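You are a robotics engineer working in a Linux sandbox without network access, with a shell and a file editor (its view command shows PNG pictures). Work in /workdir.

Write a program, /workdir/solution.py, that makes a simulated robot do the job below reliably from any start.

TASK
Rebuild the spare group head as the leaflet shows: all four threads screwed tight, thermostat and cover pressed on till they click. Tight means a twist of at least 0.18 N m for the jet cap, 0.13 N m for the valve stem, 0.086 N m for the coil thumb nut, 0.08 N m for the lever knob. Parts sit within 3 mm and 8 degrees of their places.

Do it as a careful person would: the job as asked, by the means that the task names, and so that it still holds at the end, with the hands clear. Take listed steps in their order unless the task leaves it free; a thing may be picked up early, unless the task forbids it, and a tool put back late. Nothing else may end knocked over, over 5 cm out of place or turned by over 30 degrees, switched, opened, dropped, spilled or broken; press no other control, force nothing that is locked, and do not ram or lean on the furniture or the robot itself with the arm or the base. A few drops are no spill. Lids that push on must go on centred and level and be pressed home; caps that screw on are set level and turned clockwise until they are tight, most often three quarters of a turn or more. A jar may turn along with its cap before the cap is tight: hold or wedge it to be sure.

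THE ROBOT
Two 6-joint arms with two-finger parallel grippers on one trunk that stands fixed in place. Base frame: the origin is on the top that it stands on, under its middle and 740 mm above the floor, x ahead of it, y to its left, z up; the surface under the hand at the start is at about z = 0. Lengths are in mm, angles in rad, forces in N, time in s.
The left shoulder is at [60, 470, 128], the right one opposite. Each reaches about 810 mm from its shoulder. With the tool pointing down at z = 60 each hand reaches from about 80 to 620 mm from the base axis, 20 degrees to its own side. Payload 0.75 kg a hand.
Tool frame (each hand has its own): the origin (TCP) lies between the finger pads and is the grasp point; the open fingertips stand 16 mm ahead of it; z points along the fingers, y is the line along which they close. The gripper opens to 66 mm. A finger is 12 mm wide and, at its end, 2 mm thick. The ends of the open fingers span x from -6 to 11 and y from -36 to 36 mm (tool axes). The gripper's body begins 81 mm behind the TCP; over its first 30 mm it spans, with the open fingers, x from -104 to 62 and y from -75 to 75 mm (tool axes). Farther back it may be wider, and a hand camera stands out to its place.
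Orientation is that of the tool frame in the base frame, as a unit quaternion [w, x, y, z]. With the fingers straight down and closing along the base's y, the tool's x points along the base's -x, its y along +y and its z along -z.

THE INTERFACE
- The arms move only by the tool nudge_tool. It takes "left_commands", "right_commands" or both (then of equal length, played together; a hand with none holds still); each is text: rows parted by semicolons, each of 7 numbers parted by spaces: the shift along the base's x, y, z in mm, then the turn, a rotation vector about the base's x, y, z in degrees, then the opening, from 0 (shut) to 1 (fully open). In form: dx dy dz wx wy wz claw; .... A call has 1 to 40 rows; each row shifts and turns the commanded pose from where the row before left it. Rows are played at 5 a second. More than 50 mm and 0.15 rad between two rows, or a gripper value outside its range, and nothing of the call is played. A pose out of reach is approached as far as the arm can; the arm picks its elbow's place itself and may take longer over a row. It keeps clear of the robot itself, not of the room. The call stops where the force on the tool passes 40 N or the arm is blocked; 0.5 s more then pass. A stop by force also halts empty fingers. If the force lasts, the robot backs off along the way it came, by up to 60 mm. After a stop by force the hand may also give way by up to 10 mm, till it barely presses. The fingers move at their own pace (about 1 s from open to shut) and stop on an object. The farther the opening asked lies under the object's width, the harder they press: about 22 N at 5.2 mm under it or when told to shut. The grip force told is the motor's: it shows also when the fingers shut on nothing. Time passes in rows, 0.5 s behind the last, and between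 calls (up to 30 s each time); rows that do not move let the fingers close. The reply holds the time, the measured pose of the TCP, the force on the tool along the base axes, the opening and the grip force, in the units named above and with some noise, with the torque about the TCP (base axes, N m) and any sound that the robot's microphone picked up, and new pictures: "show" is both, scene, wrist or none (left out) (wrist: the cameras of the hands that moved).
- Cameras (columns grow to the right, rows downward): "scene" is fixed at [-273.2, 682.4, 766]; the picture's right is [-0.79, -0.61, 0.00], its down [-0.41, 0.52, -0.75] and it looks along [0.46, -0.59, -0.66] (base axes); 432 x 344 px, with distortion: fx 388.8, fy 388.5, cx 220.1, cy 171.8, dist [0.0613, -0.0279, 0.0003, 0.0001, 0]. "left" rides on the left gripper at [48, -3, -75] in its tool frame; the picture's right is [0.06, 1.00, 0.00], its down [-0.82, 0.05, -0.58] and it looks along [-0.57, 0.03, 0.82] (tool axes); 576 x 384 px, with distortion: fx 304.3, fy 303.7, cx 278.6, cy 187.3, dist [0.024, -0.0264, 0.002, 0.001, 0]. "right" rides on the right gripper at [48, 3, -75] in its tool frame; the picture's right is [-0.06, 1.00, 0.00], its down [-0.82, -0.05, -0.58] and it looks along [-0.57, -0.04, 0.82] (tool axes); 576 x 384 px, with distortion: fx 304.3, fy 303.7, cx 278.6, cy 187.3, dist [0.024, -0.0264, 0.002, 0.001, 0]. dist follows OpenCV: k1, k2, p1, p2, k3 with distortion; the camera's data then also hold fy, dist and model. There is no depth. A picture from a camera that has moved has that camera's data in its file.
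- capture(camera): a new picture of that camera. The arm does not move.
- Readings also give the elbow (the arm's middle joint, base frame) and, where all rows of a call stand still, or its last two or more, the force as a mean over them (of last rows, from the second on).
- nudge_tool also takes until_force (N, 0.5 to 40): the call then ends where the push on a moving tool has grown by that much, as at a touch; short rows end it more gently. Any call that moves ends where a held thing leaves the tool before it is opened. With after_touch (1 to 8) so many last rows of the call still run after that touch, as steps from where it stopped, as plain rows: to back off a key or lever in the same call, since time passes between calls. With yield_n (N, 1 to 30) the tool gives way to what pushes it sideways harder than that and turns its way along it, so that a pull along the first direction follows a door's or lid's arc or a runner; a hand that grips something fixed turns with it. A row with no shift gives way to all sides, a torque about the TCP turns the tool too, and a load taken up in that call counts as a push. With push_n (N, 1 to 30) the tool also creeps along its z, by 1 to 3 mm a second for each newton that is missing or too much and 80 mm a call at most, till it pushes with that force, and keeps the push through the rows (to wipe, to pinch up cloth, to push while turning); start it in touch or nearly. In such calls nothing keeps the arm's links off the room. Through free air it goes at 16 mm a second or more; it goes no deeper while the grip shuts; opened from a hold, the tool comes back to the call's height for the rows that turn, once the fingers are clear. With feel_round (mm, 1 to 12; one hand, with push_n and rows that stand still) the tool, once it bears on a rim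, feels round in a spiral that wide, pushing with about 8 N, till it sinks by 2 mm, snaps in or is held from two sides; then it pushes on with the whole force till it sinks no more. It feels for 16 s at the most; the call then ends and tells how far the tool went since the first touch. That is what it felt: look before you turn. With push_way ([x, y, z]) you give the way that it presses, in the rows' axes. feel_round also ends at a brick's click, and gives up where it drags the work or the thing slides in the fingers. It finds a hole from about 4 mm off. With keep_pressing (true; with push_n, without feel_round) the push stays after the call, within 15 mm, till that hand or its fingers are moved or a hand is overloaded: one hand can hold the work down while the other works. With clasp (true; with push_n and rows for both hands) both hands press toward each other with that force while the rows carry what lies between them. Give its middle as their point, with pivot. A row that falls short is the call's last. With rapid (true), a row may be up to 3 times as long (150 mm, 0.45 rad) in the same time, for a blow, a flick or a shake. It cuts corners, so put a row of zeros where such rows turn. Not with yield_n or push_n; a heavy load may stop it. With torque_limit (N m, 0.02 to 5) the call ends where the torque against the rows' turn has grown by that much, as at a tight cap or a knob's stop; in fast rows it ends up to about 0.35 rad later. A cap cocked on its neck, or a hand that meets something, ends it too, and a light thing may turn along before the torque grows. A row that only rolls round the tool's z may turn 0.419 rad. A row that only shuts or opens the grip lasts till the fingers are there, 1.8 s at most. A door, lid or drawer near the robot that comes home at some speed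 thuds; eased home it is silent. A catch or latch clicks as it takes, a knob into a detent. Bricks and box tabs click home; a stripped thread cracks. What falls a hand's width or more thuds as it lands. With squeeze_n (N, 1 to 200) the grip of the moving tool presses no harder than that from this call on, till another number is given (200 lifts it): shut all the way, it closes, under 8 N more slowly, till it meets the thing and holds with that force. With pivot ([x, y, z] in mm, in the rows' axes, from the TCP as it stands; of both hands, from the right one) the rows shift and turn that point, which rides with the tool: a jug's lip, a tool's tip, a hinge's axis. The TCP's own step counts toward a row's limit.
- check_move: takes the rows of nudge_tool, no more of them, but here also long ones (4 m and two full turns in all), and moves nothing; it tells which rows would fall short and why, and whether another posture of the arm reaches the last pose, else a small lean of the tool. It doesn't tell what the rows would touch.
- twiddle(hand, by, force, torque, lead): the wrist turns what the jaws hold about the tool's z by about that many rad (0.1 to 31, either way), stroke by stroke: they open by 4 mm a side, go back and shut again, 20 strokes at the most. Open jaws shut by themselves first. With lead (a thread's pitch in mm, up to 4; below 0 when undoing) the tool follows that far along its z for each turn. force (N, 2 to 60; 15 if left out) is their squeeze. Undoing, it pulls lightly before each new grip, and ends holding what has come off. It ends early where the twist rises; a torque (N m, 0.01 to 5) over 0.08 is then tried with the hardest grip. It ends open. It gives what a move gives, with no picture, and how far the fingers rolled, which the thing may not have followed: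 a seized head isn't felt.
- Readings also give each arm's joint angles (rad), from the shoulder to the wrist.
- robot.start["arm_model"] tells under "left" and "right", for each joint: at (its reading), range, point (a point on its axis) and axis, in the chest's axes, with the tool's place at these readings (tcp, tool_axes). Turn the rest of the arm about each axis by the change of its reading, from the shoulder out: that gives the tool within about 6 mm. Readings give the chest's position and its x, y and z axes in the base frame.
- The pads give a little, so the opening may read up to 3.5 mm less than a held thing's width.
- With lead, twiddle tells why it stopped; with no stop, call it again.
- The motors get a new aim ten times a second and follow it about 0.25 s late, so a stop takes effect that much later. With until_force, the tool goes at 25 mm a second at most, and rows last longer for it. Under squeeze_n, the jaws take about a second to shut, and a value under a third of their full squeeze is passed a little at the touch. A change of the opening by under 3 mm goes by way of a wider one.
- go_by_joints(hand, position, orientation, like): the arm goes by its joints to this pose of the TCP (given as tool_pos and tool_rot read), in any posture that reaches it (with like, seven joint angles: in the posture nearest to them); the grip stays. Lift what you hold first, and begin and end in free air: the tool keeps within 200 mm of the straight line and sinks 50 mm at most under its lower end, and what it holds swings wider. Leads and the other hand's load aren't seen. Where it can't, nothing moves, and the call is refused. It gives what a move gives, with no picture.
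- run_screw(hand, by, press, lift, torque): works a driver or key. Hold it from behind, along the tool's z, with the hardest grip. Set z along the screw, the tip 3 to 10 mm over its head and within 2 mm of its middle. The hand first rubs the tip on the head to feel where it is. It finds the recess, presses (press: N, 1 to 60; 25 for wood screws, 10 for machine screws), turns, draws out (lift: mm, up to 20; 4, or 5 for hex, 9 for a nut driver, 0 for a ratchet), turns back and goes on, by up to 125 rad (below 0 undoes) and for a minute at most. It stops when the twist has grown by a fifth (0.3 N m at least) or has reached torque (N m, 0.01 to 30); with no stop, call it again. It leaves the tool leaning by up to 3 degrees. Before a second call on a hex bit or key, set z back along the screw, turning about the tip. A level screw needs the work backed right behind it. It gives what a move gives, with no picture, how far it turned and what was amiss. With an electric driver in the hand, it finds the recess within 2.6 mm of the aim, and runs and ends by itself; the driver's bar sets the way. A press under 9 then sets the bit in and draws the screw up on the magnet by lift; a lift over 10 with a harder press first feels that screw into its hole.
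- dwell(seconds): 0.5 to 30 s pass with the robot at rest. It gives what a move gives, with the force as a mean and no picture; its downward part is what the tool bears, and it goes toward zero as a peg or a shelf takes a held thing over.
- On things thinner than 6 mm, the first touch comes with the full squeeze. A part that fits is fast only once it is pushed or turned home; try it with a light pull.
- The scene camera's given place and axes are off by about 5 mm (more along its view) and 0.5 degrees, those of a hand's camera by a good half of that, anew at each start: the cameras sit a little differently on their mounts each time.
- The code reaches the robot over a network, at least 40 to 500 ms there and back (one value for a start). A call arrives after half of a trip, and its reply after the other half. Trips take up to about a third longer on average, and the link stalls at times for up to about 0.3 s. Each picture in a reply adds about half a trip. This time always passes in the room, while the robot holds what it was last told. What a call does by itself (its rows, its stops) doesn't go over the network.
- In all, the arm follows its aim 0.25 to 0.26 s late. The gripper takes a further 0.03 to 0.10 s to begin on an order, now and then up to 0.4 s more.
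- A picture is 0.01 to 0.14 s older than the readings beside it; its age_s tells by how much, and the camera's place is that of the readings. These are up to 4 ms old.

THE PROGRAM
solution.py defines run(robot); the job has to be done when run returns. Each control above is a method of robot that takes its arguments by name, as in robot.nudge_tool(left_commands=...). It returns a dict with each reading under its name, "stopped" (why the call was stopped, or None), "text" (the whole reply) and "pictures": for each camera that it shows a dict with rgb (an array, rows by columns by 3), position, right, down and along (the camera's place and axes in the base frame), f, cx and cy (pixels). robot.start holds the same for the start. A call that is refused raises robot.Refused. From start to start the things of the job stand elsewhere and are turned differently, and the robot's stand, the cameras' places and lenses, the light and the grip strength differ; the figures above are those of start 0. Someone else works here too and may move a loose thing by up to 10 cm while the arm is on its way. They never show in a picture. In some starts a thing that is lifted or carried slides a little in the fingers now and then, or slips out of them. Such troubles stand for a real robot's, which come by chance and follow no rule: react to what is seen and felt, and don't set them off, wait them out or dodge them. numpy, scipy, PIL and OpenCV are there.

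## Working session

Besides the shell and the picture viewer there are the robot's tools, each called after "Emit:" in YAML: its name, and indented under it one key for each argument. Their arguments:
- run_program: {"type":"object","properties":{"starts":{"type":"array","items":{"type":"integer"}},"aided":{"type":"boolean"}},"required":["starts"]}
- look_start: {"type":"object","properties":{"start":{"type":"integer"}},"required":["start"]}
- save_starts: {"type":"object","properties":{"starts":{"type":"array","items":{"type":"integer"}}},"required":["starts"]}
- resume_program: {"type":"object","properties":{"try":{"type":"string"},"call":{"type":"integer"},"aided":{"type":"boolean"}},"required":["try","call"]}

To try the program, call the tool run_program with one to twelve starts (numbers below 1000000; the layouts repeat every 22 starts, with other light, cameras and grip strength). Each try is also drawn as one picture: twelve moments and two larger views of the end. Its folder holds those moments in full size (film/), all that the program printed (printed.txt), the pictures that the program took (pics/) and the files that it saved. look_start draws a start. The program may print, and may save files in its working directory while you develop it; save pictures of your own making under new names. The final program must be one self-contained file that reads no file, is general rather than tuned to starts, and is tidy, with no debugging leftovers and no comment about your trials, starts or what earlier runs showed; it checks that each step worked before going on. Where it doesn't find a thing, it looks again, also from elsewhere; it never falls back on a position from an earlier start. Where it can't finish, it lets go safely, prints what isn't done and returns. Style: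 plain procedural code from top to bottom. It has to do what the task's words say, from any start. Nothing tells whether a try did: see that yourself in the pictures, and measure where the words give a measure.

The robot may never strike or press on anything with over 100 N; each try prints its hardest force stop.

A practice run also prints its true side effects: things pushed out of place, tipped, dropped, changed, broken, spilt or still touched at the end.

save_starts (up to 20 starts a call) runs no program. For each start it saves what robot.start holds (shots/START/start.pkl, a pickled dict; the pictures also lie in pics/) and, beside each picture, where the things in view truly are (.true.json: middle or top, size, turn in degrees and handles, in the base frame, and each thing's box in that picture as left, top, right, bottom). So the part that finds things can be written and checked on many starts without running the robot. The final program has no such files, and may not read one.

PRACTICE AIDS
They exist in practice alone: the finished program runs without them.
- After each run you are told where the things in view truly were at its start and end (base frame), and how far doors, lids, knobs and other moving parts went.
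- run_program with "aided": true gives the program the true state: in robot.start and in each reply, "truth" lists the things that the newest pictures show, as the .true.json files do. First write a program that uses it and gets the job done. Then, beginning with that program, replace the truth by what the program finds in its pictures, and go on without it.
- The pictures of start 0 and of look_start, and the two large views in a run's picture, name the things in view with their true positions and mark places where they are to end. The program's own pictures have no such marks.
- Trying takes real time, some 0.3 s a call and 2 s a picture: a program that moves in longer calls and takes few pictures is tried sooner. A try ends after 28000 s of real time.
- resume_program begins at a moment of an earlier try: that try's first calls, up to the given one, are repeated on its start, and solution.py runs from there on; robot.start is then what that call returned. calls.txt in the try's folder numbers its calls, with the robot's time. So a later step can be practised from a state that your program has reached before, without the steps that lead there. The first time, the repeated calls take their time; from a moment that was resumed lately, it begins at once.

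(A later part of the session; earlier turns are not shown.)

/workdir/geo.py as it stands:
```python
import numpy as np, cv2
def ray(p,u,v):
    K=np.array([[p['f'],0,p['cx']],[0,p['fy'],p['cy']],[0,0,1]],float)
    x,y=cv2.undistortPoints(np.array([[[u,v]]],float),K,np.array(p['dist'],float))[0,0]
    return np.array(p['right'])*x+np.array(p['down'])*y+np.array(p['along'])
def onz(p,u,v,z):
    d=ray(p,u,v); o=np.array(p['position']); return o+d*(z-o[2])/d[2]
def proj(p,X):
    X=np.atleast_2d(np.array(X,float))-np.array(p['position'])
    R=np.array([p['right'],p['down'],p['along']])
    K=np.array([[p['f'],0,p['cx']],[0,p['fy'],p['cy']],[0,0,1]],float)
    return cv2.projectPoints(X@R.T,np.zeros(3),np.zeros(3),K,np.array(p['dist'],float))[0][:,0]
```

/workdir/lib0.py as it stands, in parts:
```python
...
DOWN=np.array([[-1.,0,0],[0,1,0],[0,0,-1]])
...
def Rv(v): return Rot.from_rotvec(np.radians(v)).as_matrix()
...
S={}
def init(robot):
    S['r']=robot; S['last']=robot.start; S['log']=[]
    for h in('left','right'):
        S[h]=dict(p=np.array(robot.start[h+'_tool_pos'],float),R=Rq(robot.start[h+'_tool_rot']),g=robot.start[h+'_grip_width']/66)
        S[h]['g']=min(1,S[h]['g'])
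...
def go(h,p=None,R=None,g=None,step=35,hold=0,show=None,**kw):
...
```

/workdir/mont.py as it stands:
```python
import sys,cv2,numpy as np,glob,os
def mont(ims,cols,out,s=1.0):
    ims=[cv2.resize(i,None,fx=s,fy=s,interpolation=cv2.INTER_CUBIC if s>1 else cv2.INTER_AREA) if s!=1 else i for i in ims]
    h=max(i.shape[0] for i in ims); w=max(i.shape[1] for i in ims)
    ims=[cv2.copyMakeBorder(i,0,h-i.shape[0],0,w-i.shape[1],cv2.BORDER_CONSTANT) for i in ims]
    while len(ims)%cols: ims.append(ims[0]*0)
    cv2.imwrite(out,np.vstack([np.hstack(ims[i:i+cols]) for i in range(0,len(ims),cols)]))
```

View /workdir/v/a.png

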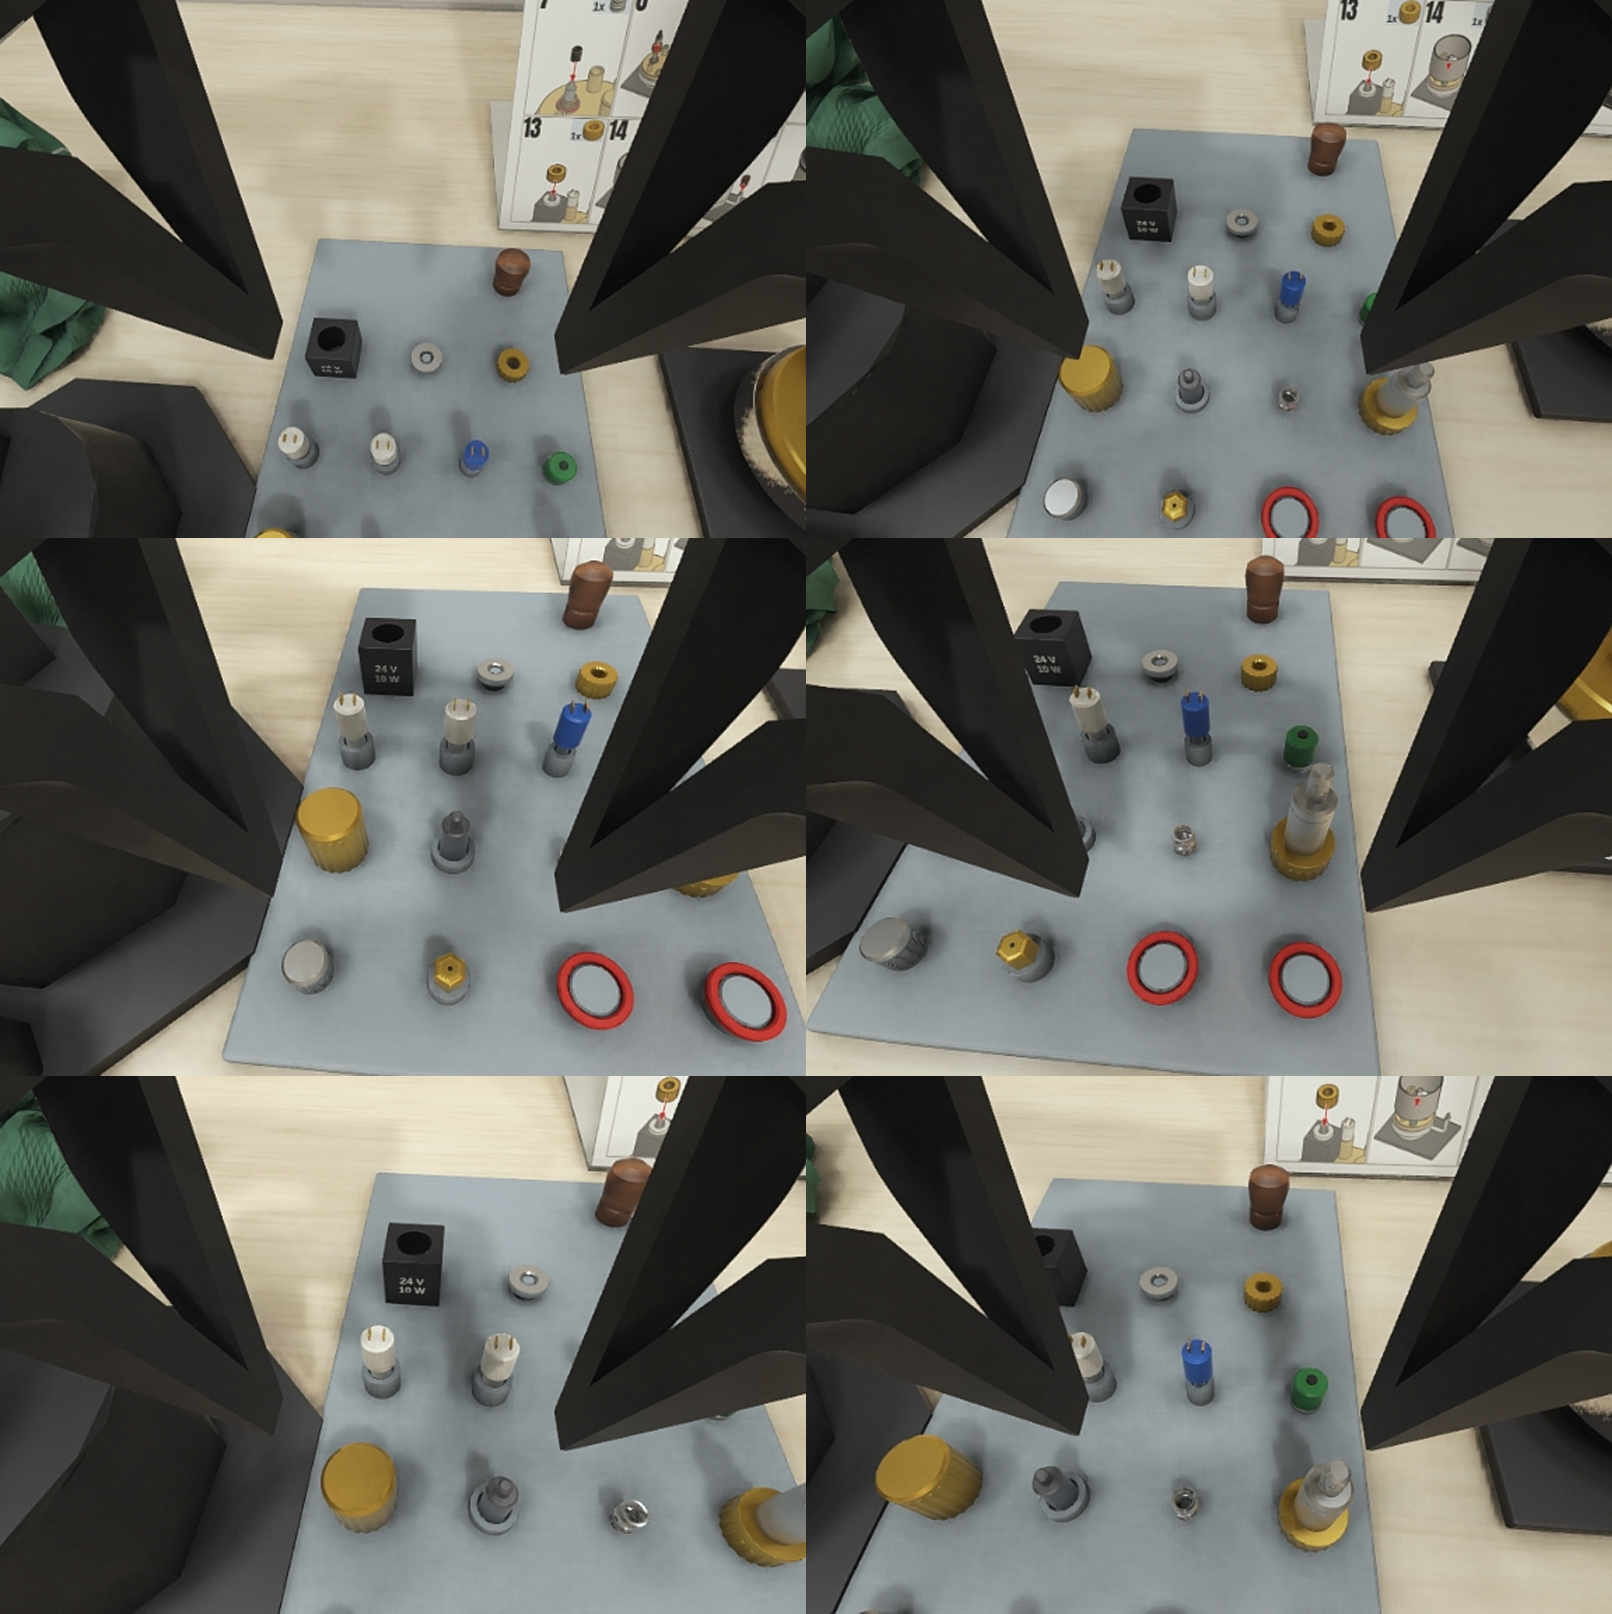

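View /workdir/v/b.png

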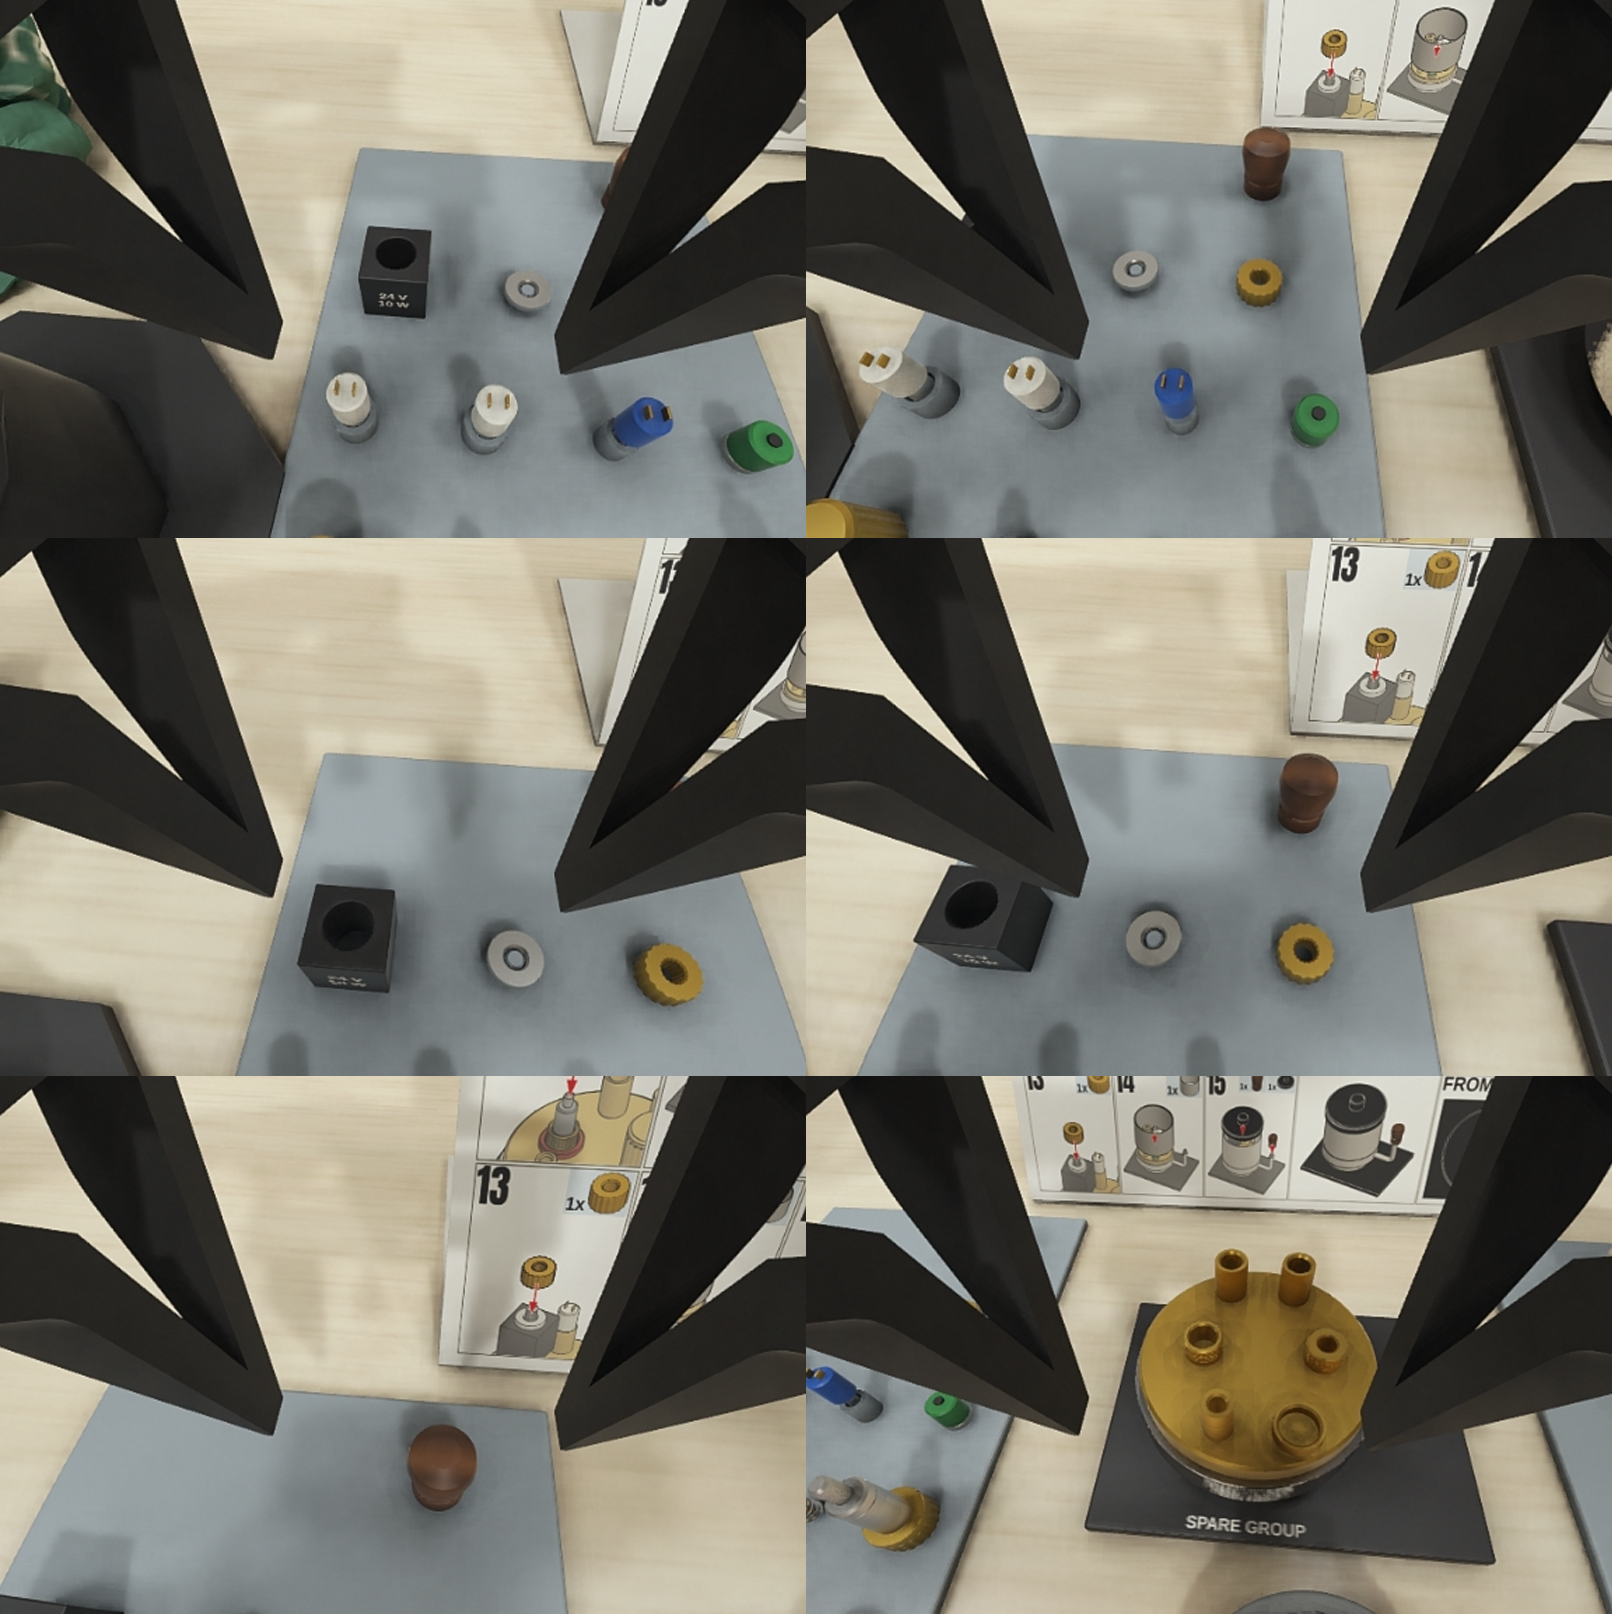

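View /workdir/v/c.png

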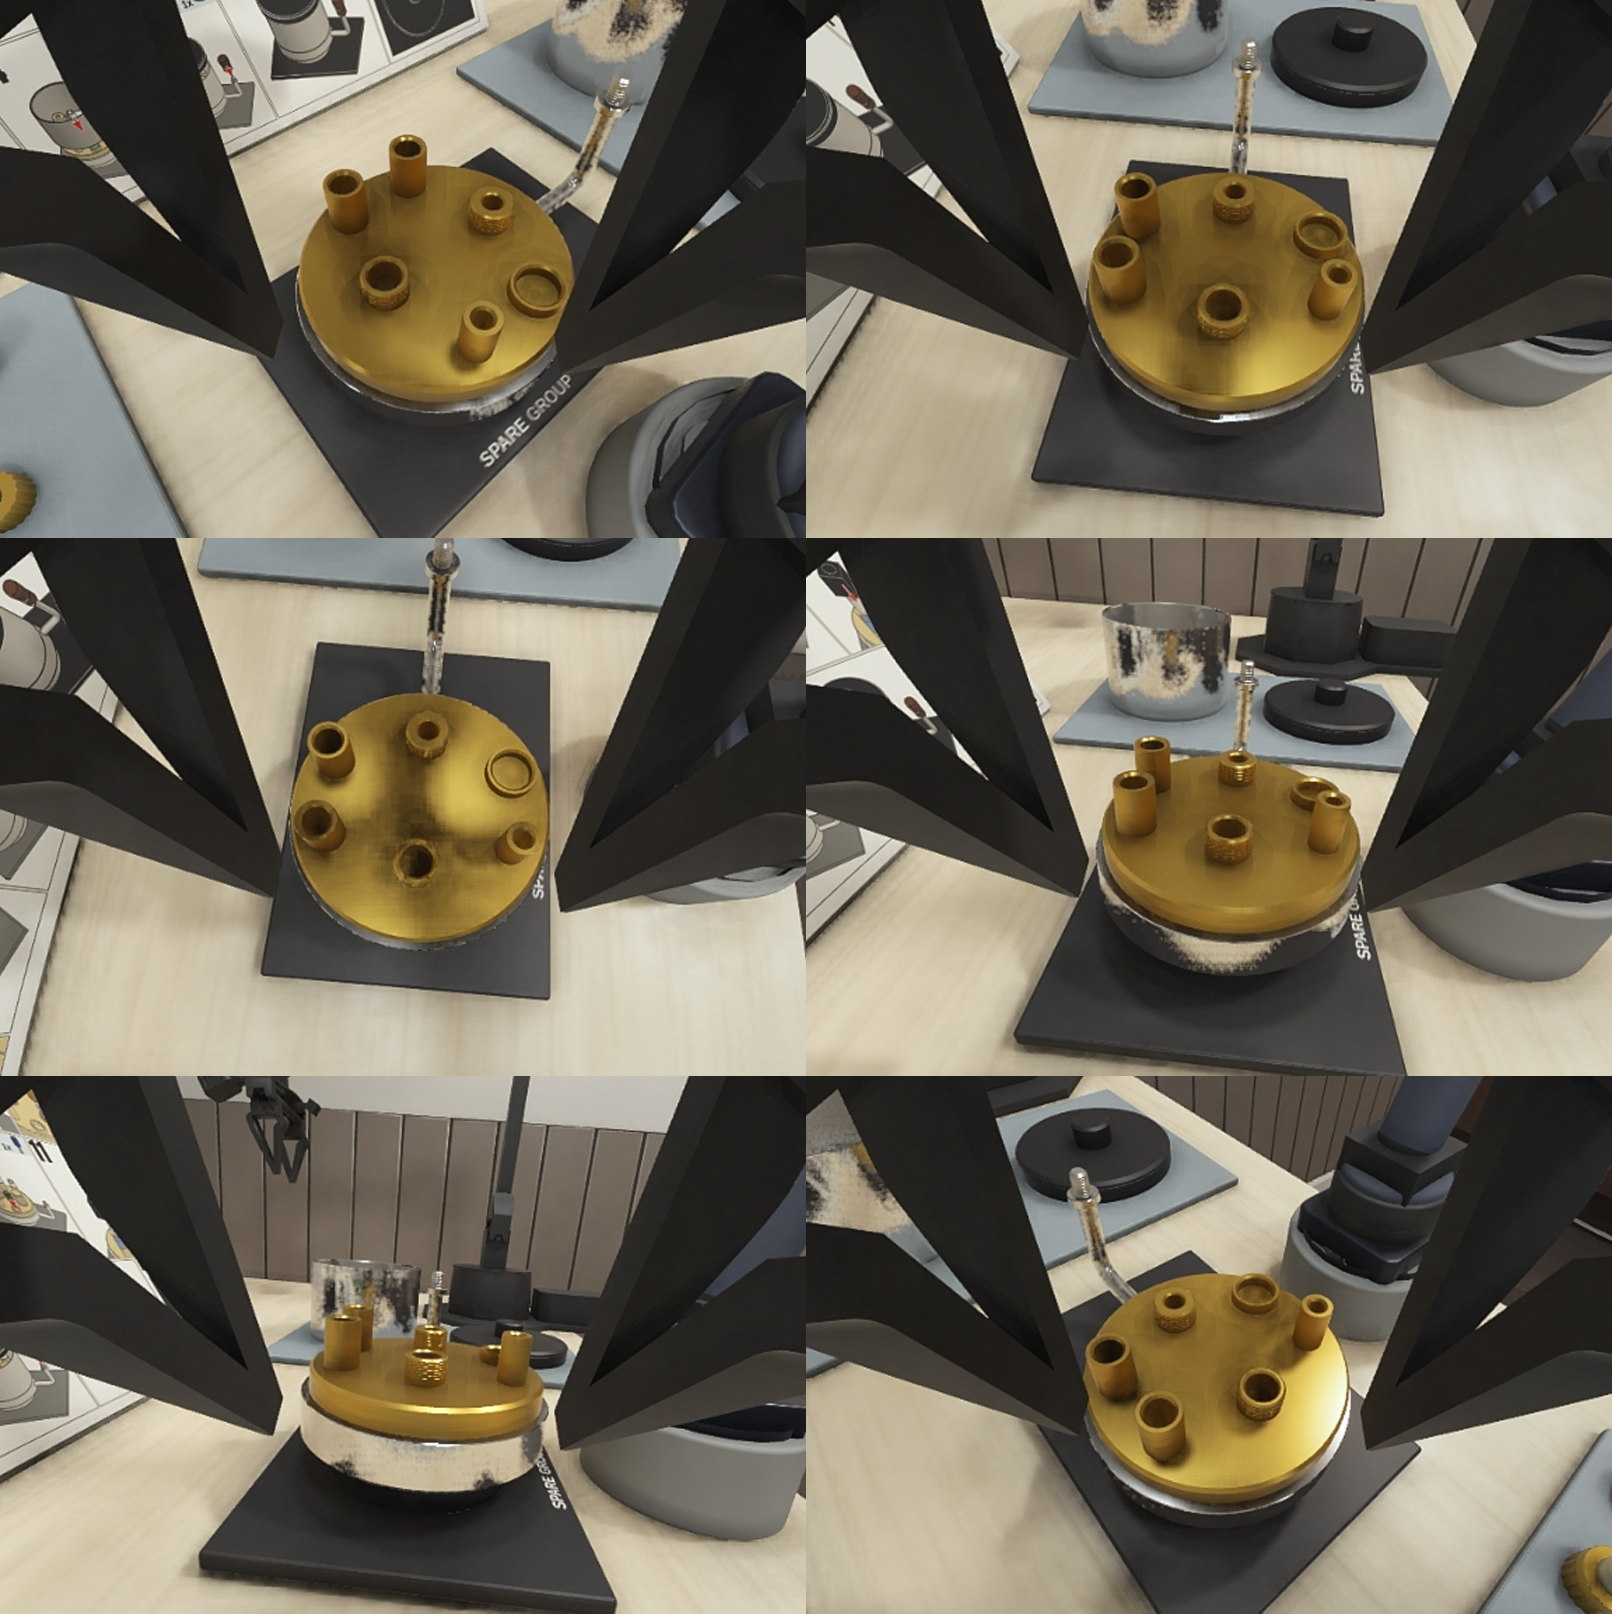

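View /workdir/v/d.png

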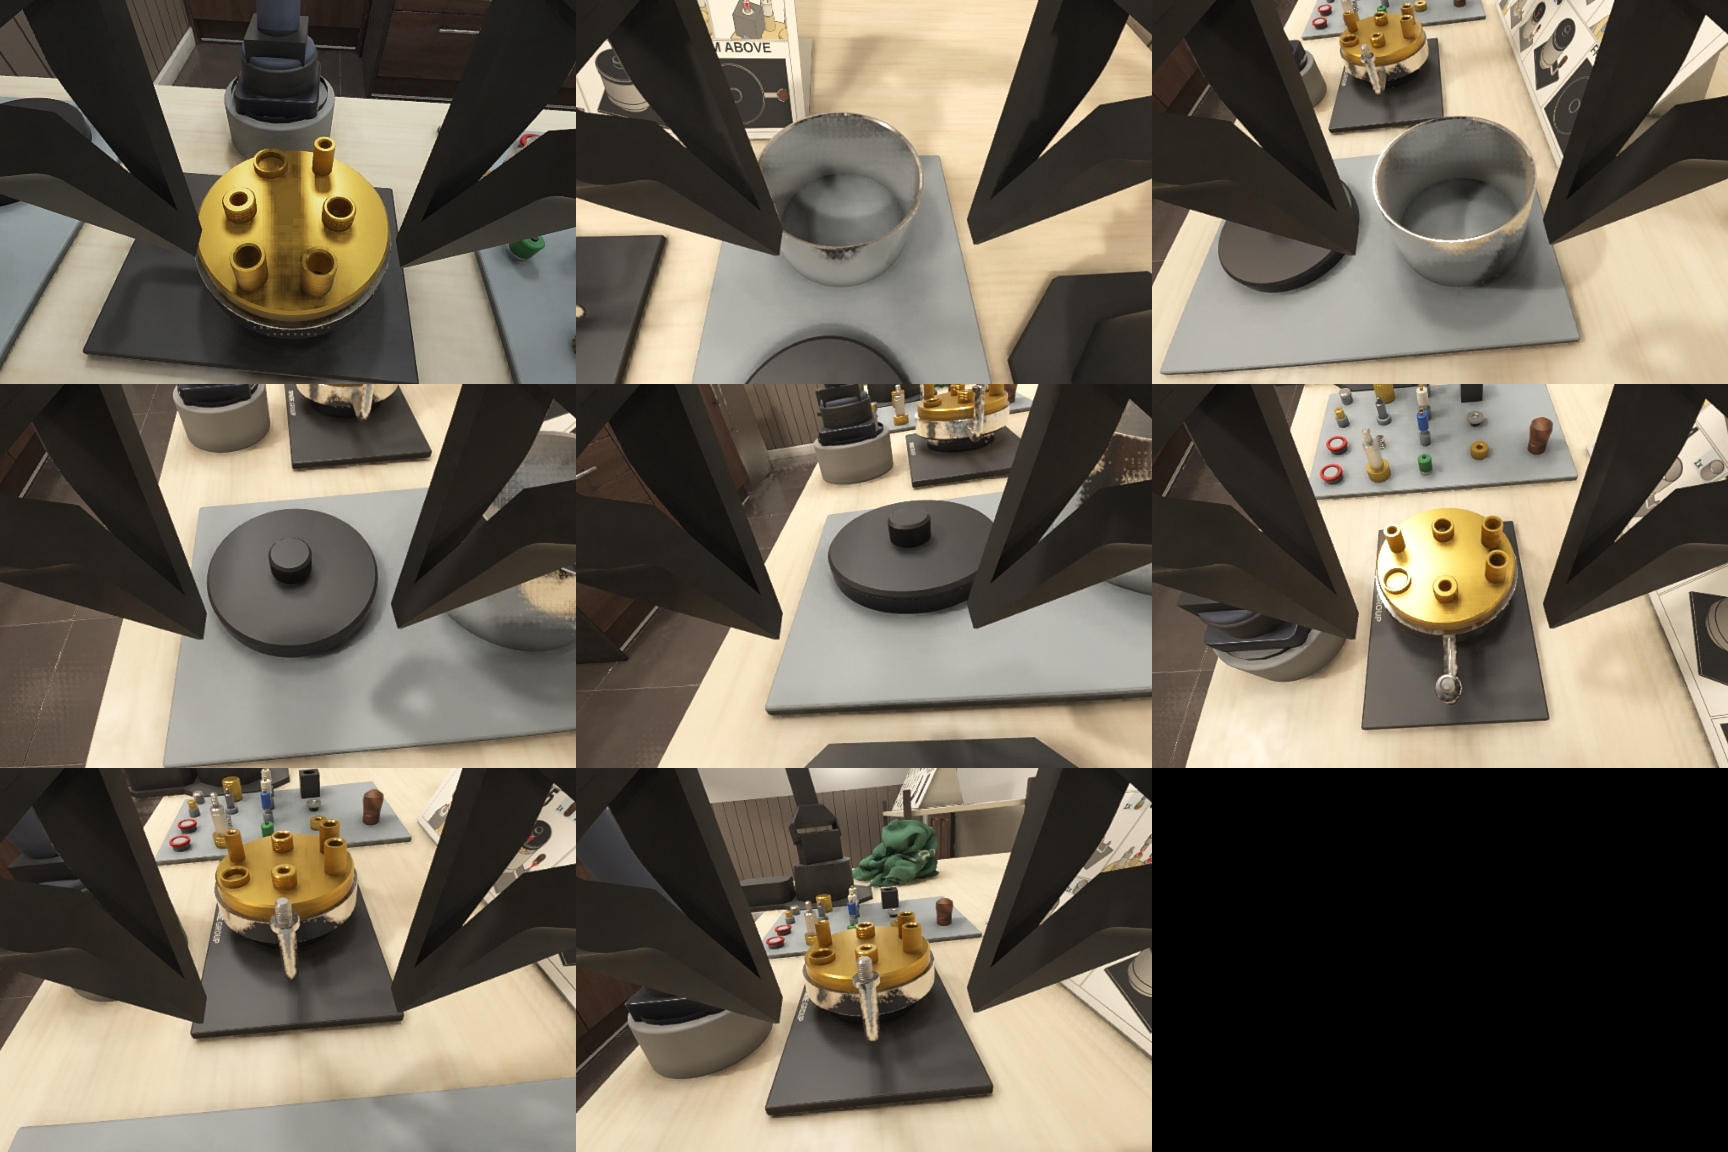

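```bash
cd /workdir; cat > ba0.py <<'E'
import pickle,numpy as np
from geo import *
from scipy.optimize import least_squares
from scipy.spatial.transform import Rotation as Rot
L=pickle.load(open('runs/004_start0/L.pkl','rb'))
obs={12:dict(A=(344,183),B=(407,147),jet=(491,202),valve=(383,272),probe=(482,317),th=(537,287),stud=(622,82),c0=(492,148)),
13:dict(A=(1118,251),B=(1135,187),jet=(1234,190),valve=(1222,300),probe=(1337,272),th=(1319,231),stud=(1247,43),c0=(1130,161),c1=(1349,180),c2=(1032,478),c3=(1383,513)),
14:dict(A=(317,820),B=(327,741),jet=(427,730),valve=(415,860),probe=(522,837),th=(511,772),c0=(317,644),c1=(549,662),c2=(262,973),c3=(549,998)),
15:dict(A=(1133,779),B=(1152,743),jet=(1237,759),valve=(1228,825),probe=(1334,800),th=(1314,788),stud=(1247,663),c2=(1015,1037)),
16:dict(A=(343,1317),valve=(426,1354),probe=(516,1335),jet=(430,1329),stud=(438,1273),c2=(200,1553),c3=(615,1602)),
17:dict(A=(1160,1410),B=(1110,1352),jet=(1174,1303),valve=(1261,1385),probe=(1317,1305),th=(1256,1288),stud=(1079,1172),c0=(1192,1251),c3=(1419,1447))}
fixed=dict(c0=(215,-92,8),c1=(71,-92,8),c2=(215,102,8),c3=(71,102,8))
names=['A','B','jet','valve','probe','th','stud']
def cam(i,x):
    p=dict(L[i]['pictures']['left']); R=Rot.from_rotvec(x[3:]).as_matrix()
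    p['position']=p['position']+x[:3]
    for k in('right','down','along'): p[k]=R@p[k]
    return p
def f(x):
    P=dict(fixed); P.update({n:x[36+3*k:39+3*k] for k,n in enumerate(names)}); r=[]
    for j,i in enumerate(obs):
        p=cam(i,x[6*j:6*j+6])
        for n,(u,v) in obs[i].items():
            r+=list(proj(p,P[n])[0]-np.array([575.5-(u%806+.5)/1.4,383.5-(v%538+.5)/1.4]))
    return np.array(r)
s=least_squares(f,np.r_[np.zeros(36),np.tile([143,30,70],7)],x_scale='jac')
print(np.std(s.fun))
for j,i in enumerate(obs): print(i,s.x[6*j:6*j+3].round(1),np.degrees(s.x[6*j+3:6*j+6]).round(2))
for k,n in enumerate(names): print(n,(s.x[36+3*k:39+3*k]-[143,30,0]).round(1))
E
python3 ba0.py
python3 -c "
from mont import *
import pickle
L=pickle.load(open('runs/004_start0/L.pkl','rb'))
ims=[list(r['pictures'].values())[0]['rgb'][::-1,::-1,::-1].copy() for r in L]
mont([ims[15][70:330,190:420],ims[16][110:370,190:420]],2,'v/a.png',3.5)
"
```

```text
5.709007433134359
12 [-21.9  -3.5  23.2] [0.22 2.12 7.31]
13 [-15.3   6.7   8.1] [-1.6  -1.67  2.6 ]
14 [-12.7  -5.7   9.5] [ 1.14 -1.08  2.41]
15 [-40.4  16.9 -18.4] [-8.24 -8.95  7.17]
16 [-45.    2.3 -17.2] [-5.45 -8.36 10.61]
17 [-221.1  -31.6   26.5] [ 10.07 -56.5   30.03]
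A [32.3  8.6 88.2]
B [ 33.1 -22.2  94.4]
jet [ -2.9 -39.1  77.7]
valve [-6.8 14.4 67.6]
probe [-49.6  -4.3  68.1]
th [-42.4 -29.8  65.5]
stud [  -0.8 -109.6  109.7]
```

View /workdir/v/a.png

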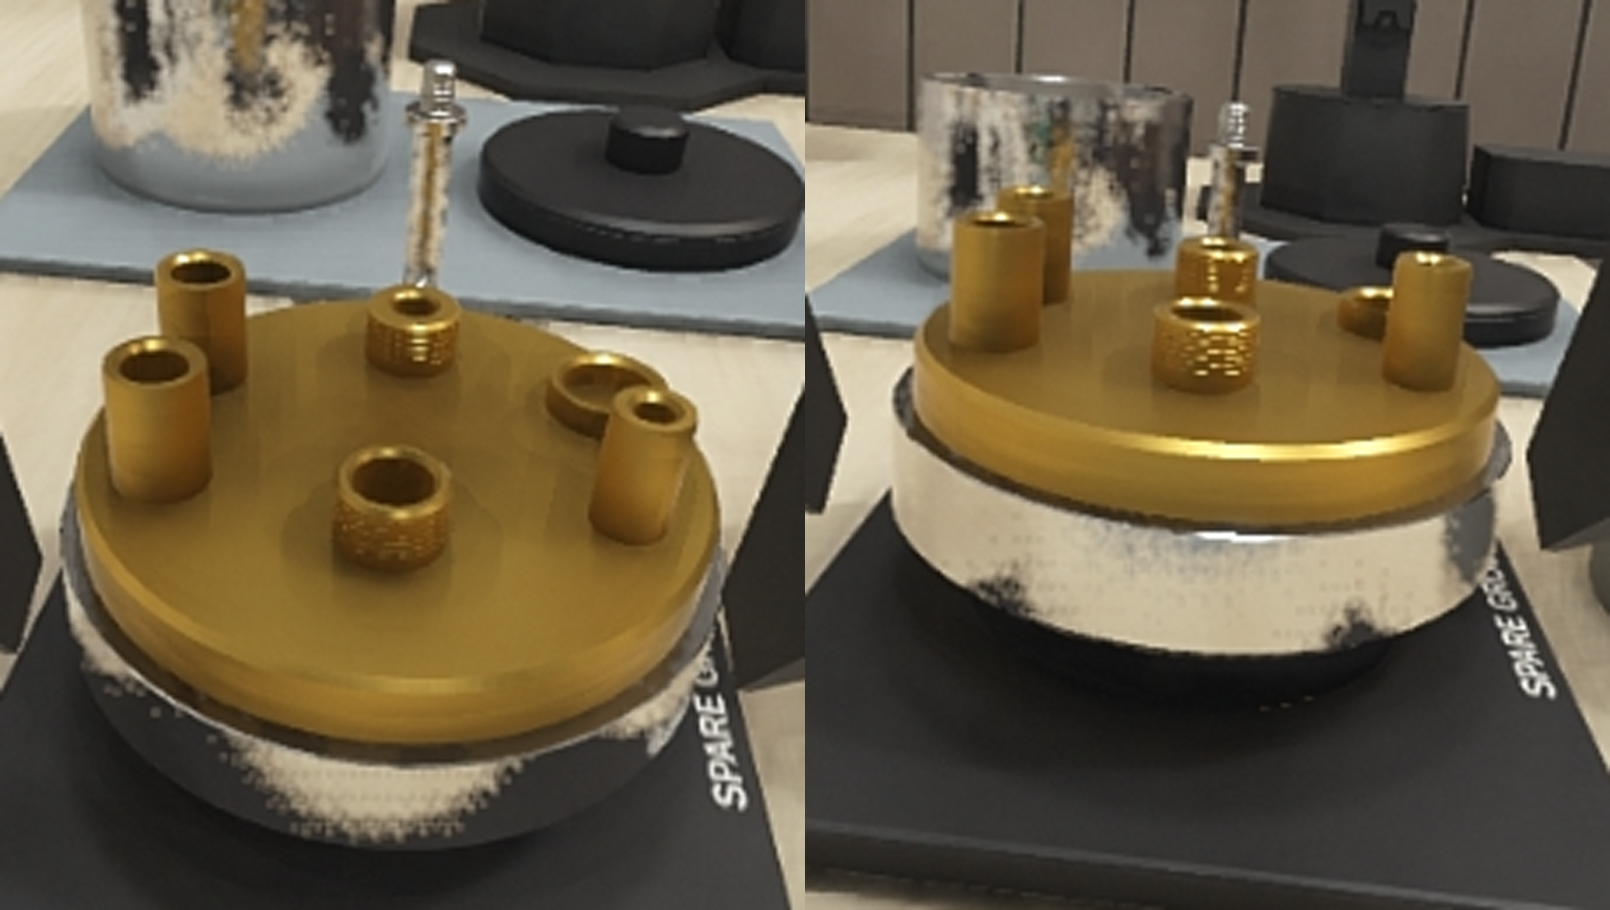

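```bash
cd /workdir; sed -i 's/c0=(1192,1251)/c1=(1192,1251)/' ba0.py; python3 ba0.py
```

```text
0.5078990676350157
12 [-2.2  1.   5.7] [-0.42  1.41  2.2 ]
13 [-1.2  3.4  3.7] [-0.71  1.42  1.64]
14 [0.4 1.3 5.1] [-0.28  1.39  1.27]
15 [-1.2  3.1  2.4] [-0.8   1.43  1.69]
16 [-1.5  4.2  2.5] [-0.9   1.57  1.97]
17 [1.1 2.4 3.9] [-0.21  1.6   1.44]
A [38.5  8.5 84.4]
B [ 38.8 -23.1  84.2]
jet [  0.6 -37.   73.1]
valve [ 0.7 18.6 74.3]
probe [-38.1   8.3  83.6]
th [-37.  -24.   67.7]
stud [   0.3 -108.6   98.2]
```

```bash
cd /workdir; cat > kin0.py <<'E'
import pickle,numpy as np
from scipy.spatial.transform import Rotation as Rot
def Rq(q): return Rot.from_quat([q[1],q[2],q[3],q[0]]).as_matrix()
def fk(m,q):
    p=np.array(m['tcp']); R=np.array(m['tool_axes']).T
    for i in range(6,-1,-1):
        a=np.array(m['axis'][i]); 
        if not a.any(): continue
        Q=Rot.from_rotvec(a/np.linalg.norm(a)*(q[i]-m['at'][i])).as_matrix(); c=np.array(m['point'][i])
        p=Q@(p-c)+c; R=Q@R
    return p+[0,0,128],R
if __name__=='__main__':
    L=pickle.load(open('runs/004_start0/L.pkl','rb'))
    for s in (0,5):
      M=pickle.load(open(f'shots/{s}/start.pkl','rb'))['arm_model']
      for h in ('left','right'):
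        m=M[h]
        print(h,fk(m,np.zeros(7))[0].round(2),fk(m,np.zeros(7))[1].round(4).tolist())
        for i in range(7):
            mm=dict(m); mm['tcp']=m['point'][i]; mm['axis']=[a if k<i else [0,0,0] for k,a in enumerate(m['axis'])]
            mm['tool_axes']=[m['axis'][i]]*3
            p,R=fk(mm,np.zeros(7)); print('  ',i,p.round(2),R[:,0].round(3))
    M=pickle.load(open(f'shots/0/start.pkl','rb'))['arm_model']
    for r in L[::2]:
        h=list(r['pictures'])[0]
        p,R=fk(M[h],r[h+'_joint angles']); Rm=Rq(r[h+'_tool_rot']); c=r['pictures'][h]
        Rc=np.array([c['right'],c['down'],c['along']])
        print(h,r[h+'_joint angles'],(p-r[h+'_tool_pos']).round(1),np.degrees(Rot.from_matrix(R@Rm.T).as_rotvec()).round(2),(R.T@(c['position']-p)).round(1),(Rc@R).round(4)[[0,2]].tolist())
E
python3 kin0.py
```

```text
left [119.37 470.04 927.74] [[1.0, 0.0009, -0.0008], [-0.0009, 1.0, -0.0], [0.0008, 0.0, 1.0]]
   0 [ 60. 470.  80.] [ 0.  0. -1.]
   1 [ 60. 470. 128.] [-0.  1.  0.]
   2 [ 60. 470. 128.] [0. 0. 0.]
   3 [119.5  470.03 428.01] [-0.  1.  0.]
   4 [119.45 470.02 628.1 ] [ 0. -0. -1.]
   5 [119.46 470.03 728.03] [-0.  1.  0.]
   6 [119.42 470.02 832.73] [ 0.  0. -1.]
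right [ 119.45 -470.03  927.88] [[1.0, -0.0007, -0.0008], [0.0008, 1.0, -0.0], [0.0008, -0.0001, 1.0]]
   0 [  60. -470.   80.] [0. 0. 1.]
   1 [  60. -470.  128.] [0. 1. 0.]
   2 [  60. -470.  128.] [0. 0. 0.]
   3 [ 119.54 -470.01  428.06] [ 0.  1. -0.]
   4 [ 119.59 -469.97  628.07] [-0.  0.  1.]
   5 [ 119.51 -470.    728.07] [0. 1. 0.]
   6 [ 119.48 -469.95  832.87] [-0. -0.  1.]
left [119.44 469.97 927.92] [[1.0, 0.0008, -0.0008], [-0.0008, 1.0, -0.0001], [0.0008, 0.0001, 1.0]]
   0 [ 60. 470.  80.] [ 0.  0. -1.]
   1 [ 60. 470. 128.] [0. 1. 0.]
   2 [ 60. 470. 128.] [0. 0. 0.]
   3 [119.52 469.99 428.06] [0. 1. 0.]
   4 [119.56 469.96 628.04] [ 0.  0. -1.]
   5 [119.51 470.05 728.11] [-0.  1.  0.]
   6 [119.53 469.98 832.91] [-0.  0. -1.]
right [ 119.51 -470.02  927.84] [[1.0, -0.0008, -0.0007], [0.0007, 1.0, -0.0001], [0.0007, 0.0001, 1.0]]
   0 [  60. -470.   80.] [0. 0. 1.]
   1 [  60. -470.  128.] [0. 1. 0.]
   2 [  60. -470.  128.] [0. 0. 0.]
   3 [ 119.55 -470.01  428.03] [ 0.  1. -0.]
   4 [ 119.57 -469.95  628.03] [ 0. -0.  1.]
   5 [ 119.53 -470.02  728.03] [0. 1. 0.]
   6 [ 119.58 -470.03  832.84] [ 0. -0.  1.]
left [1.286, -0.49, 0.0, 2.073, -0.009, 1.569, 1.281] [ 0.5 -0.1 -0.2] [ 0.03 -0.03  0.11] [ 47.7  -3.2 -75.9] [[0.0593, 0.9982, 0.0004], [-0.5733, 0.0337, 0.8187]]
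left [1.803, -0.527, 0.0, 2.494, -0.01, 1.187, 1.805] [-0.2 -0.2  0.2] [-0.01  0.08  0.07] [ 47.1  -3.2 -75.7] [[0.0598, 0.9982, -0.0007], [-0.5747, 0.0348, 0.8177]]
left [1.515, -0.656, 0.0, 2.534, -0.012, 1.264, 1.518] [ 0.1 -0.1  0.4] [-0.06 -0.01  0.02] [ 47.4  -3.1 -75.1] [[0.0595, 0.9982, -0.0002], [-0.5736, 0.0344, 0.8184]]
left [1.176, -0.597, 0.0, 2.498, -0.01, 1.241, 1.176] [-0.3  0.5 -0.5] [ 0.11  0.04 -0.02] [ 47.3  -3.6 -75.9] [[0.0611, 0.9982, 0.0019], [-0.5749, 0.0336, 0.8176]]
left [0.902, -0.429, 0.0, 2.4, -0.007, 1.173, 0.902] [-0.4  0.1 -0.2] [-0.01  0.09  0.01] [ 47.   -3.4 -75.8] [[0.0597, 0.9982, 0.0012], [-0.5747, 0.0334, 0.8177]]
left [0.92, -0.059, 0.0, 2.047, -0.007, 1.152, 0.922] [-0.1 -0.1  0.2] [-0.08  0.07  0.12] [ 47.4  -3.1 -75.5] [[0.059, 0.9983, -0.0003], [-0.5739, 0.0341, 0.8183]]
left [1.456, 0.23, 0.0, 1.625, -0.002, 1.314, 0.668] [-0.3 -0.5  0.5] [-0.1  -0.02 -0.1 ] [ 47.1  -2.6 -75.1] [[0.0617, 0.9981, -0.0016], [-0.5723, 0.0366, 0.8193]]
left [1.389, 0.487, 0.0, 1.19, -0.049, 1.808, -0.183] [ 0.5 -0.2  0.1] [-0.06 -0.04  0.08] [ 47.3  -2.9 -75.5] [[0.0588, 0.9982, 0.0005], [-0.5731, 0.0332, 0.8188]]
left [1.182, -0.225, 0.0, 2.471, 0.805, 0.36, -1.08] [-0.1 -0.4  0.6] [-0.11  0.01  0.03] [ 47.5  -2.5 -75.2] [[0.0597, 0.9982, 0.0007], [-0.5729, 0.0336, 0.8189]]
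left [1.279, 0.398, 0.0, 1.344, 0.009, 1.428, -1.864] [-0.1  0.1 -0.2] [ 0.03 -0.03 -0.06] [ 47.7  -2.6 -75.6] [[0.0602, 0.9983, -0.0007], [-0.5735, 0.0352, 0.8185]]
right [0.7, -0.466, 0.0, 2.199, 0.012, 1.415, -0.871] [0.2 0.  0. ] [-0.07 -0.01  0.02] [ 47.2   3.3 -75.9] [[-0.0597, 0.9981, -0.0004], [-0.5749, -0.034, 0.8174]]
right [1.456, -1.009, 0.0, 2.8, 0.084, 1.038, -0.157] [-0.2 -0.  -0.4] [0.   0.07 0.1 ] [ 46.8   3.2 -75.6] [[-0.0607, 0.9982, 0.0016], [-0.5755, -0.0364, 0.817]]
right [1.304, -0.042, 0.0, 2.023, 0.063, 0.998, -0.305] [ 0.2 -0.1 -0.2] [-0.02 -0.04 -0.14] [ 47.    3.1 -75.6] [[-0.0585, 0.9983, -0.0001], [-0.5741, -0.0338, 0.818]]
```

```bash
cd /workdir; cat >> lib0.py <<'E'
SH={'left':np.array([60,470,128.]),'right':np.array([60,-470,128.])}
LINK=np.array([[0,0,0],[0,0,0],[59.5,0,300],[0,0,200],[0,0,100],[0,0,199.85]])
def chain(h,q):
    s=-1 if h=='left' else 1
    p=SH[h].copy(); R=np.eye(3); P=[]; A=[]
    for i in range(6):
        p=p+R@LINK[i]; a=np.array([0,0,s]) if i in(0,3,5) else np.array([0,1,0])
        P.append(p); A.append(R@a); R=R@Rot.from_rotvec(a*q[i]).as_matrix()
    return p,R,np.array(P),np.array(A)
def jac(h,q):
    p,R,P,A=chain(h,q); return np.vstack([np.cross(A,p-P).T,A.T])
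def ik(h,p,R,q):
    q=np.array(q,float)
    for _ in range(30):
        pp,RR,P,A=chain(h,q); e=np.r_[p-pp,Rot.from_matrix(R@RR.T).as_rotvec()]
        d=np.linalg.solve(jac(h,q),e); q+=d*min(1,.3/max(1e-9,abs(d).max()))
        if abs(d).max()<1e-7: break
    return q
def qread(r,h):
    q=np.delete(np.array(r[h+'_joint angles'],float),2)
    for _ in range(2):
        p,R,_,_=chain(h,q); J=jac(h,q); W=np.r_[[1/.12]*3,[1/.0008]*3]
        e=np.r_[np.array(r[h+'_tool_pos'])-p,Rot.from_matrix(Rq(r[h+'_tool_rot'])@R.T).as_rotvec()]
        q0=np.delete(np.array(r[h+'_joint angles'],float),2)
        q=q+np.linalg.lstsq(np.vstack([J*W[:,None],np.eye(6)/.0007]),np.r_[e*W,(q0-q)/.0007],rcond=None)[0]
    return q
def cam_at(h,target,dist,az,el,hold=2,g=None):
    R=Rv([0,0,az])@Rv([0,-(55-el),0])@DOWN
    d=np.array([np.cos(np.radians(el))*np.cos(np.radians(az)),np.cos(np.radians(el))*np.sin(np.radians(az)),-np.sin(np.radians(el))])
    c=np.array(target)-d*dist
    p=c-R@np.array([48,-3 if h=='left' else 3,-75.])
    return go(h,p,R,g=g,hold=hold,show='wrist')
E
cat lib0.py - > solution.py <<'E'
def run(robot):
    init(robot)
    L=[]; h='left'
    def rec(r,tag): L.append((tag,ik(h,S[h]['p'],S[h]['R'],qread(r,h)),r))
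    for g in (1,.6,.3,0): rec(go(h,g=g,hold=6,show='wrist'),'fing')
    go(h,[200,280,220],Rv([0,0,-90])@DOWN,g=1)
    rec(go(h,[143,40,140],hold=2,show='wrist'),'m')
    q0=L[-1][1].copy(); rng=np.random.default_rng(0)
    for k in range(3): rec(robot.dwell(seconds=2),'dw')
    q=q0.copy(); amp=np.array([.03,.03,.04,.06,.05,.06]); sg=np.ones(6)
    for k in range(120):
        for j in range(6):
            if abs(q[j]-q0[j])>amp[j]: sg[j]=-np.sign(q[j]-q0[j])
        q=q+sg*amp*rng.choice([0,.02,.05,.1,.3],6)
        p,R,_,_=chain(h,q)
        rec(go(h,p,R,hold=k%3,show='wrist' if k%5==0 else None),'m')
        if k%30==29: rec(robot.dwell(seconds=3),'dw')
    go(h,[150,150,200],Rv([0,0,-90])@DOWN)
    pickle.dump(L,open('L.pkl','wb'))
E
```

```text
(no output)
```

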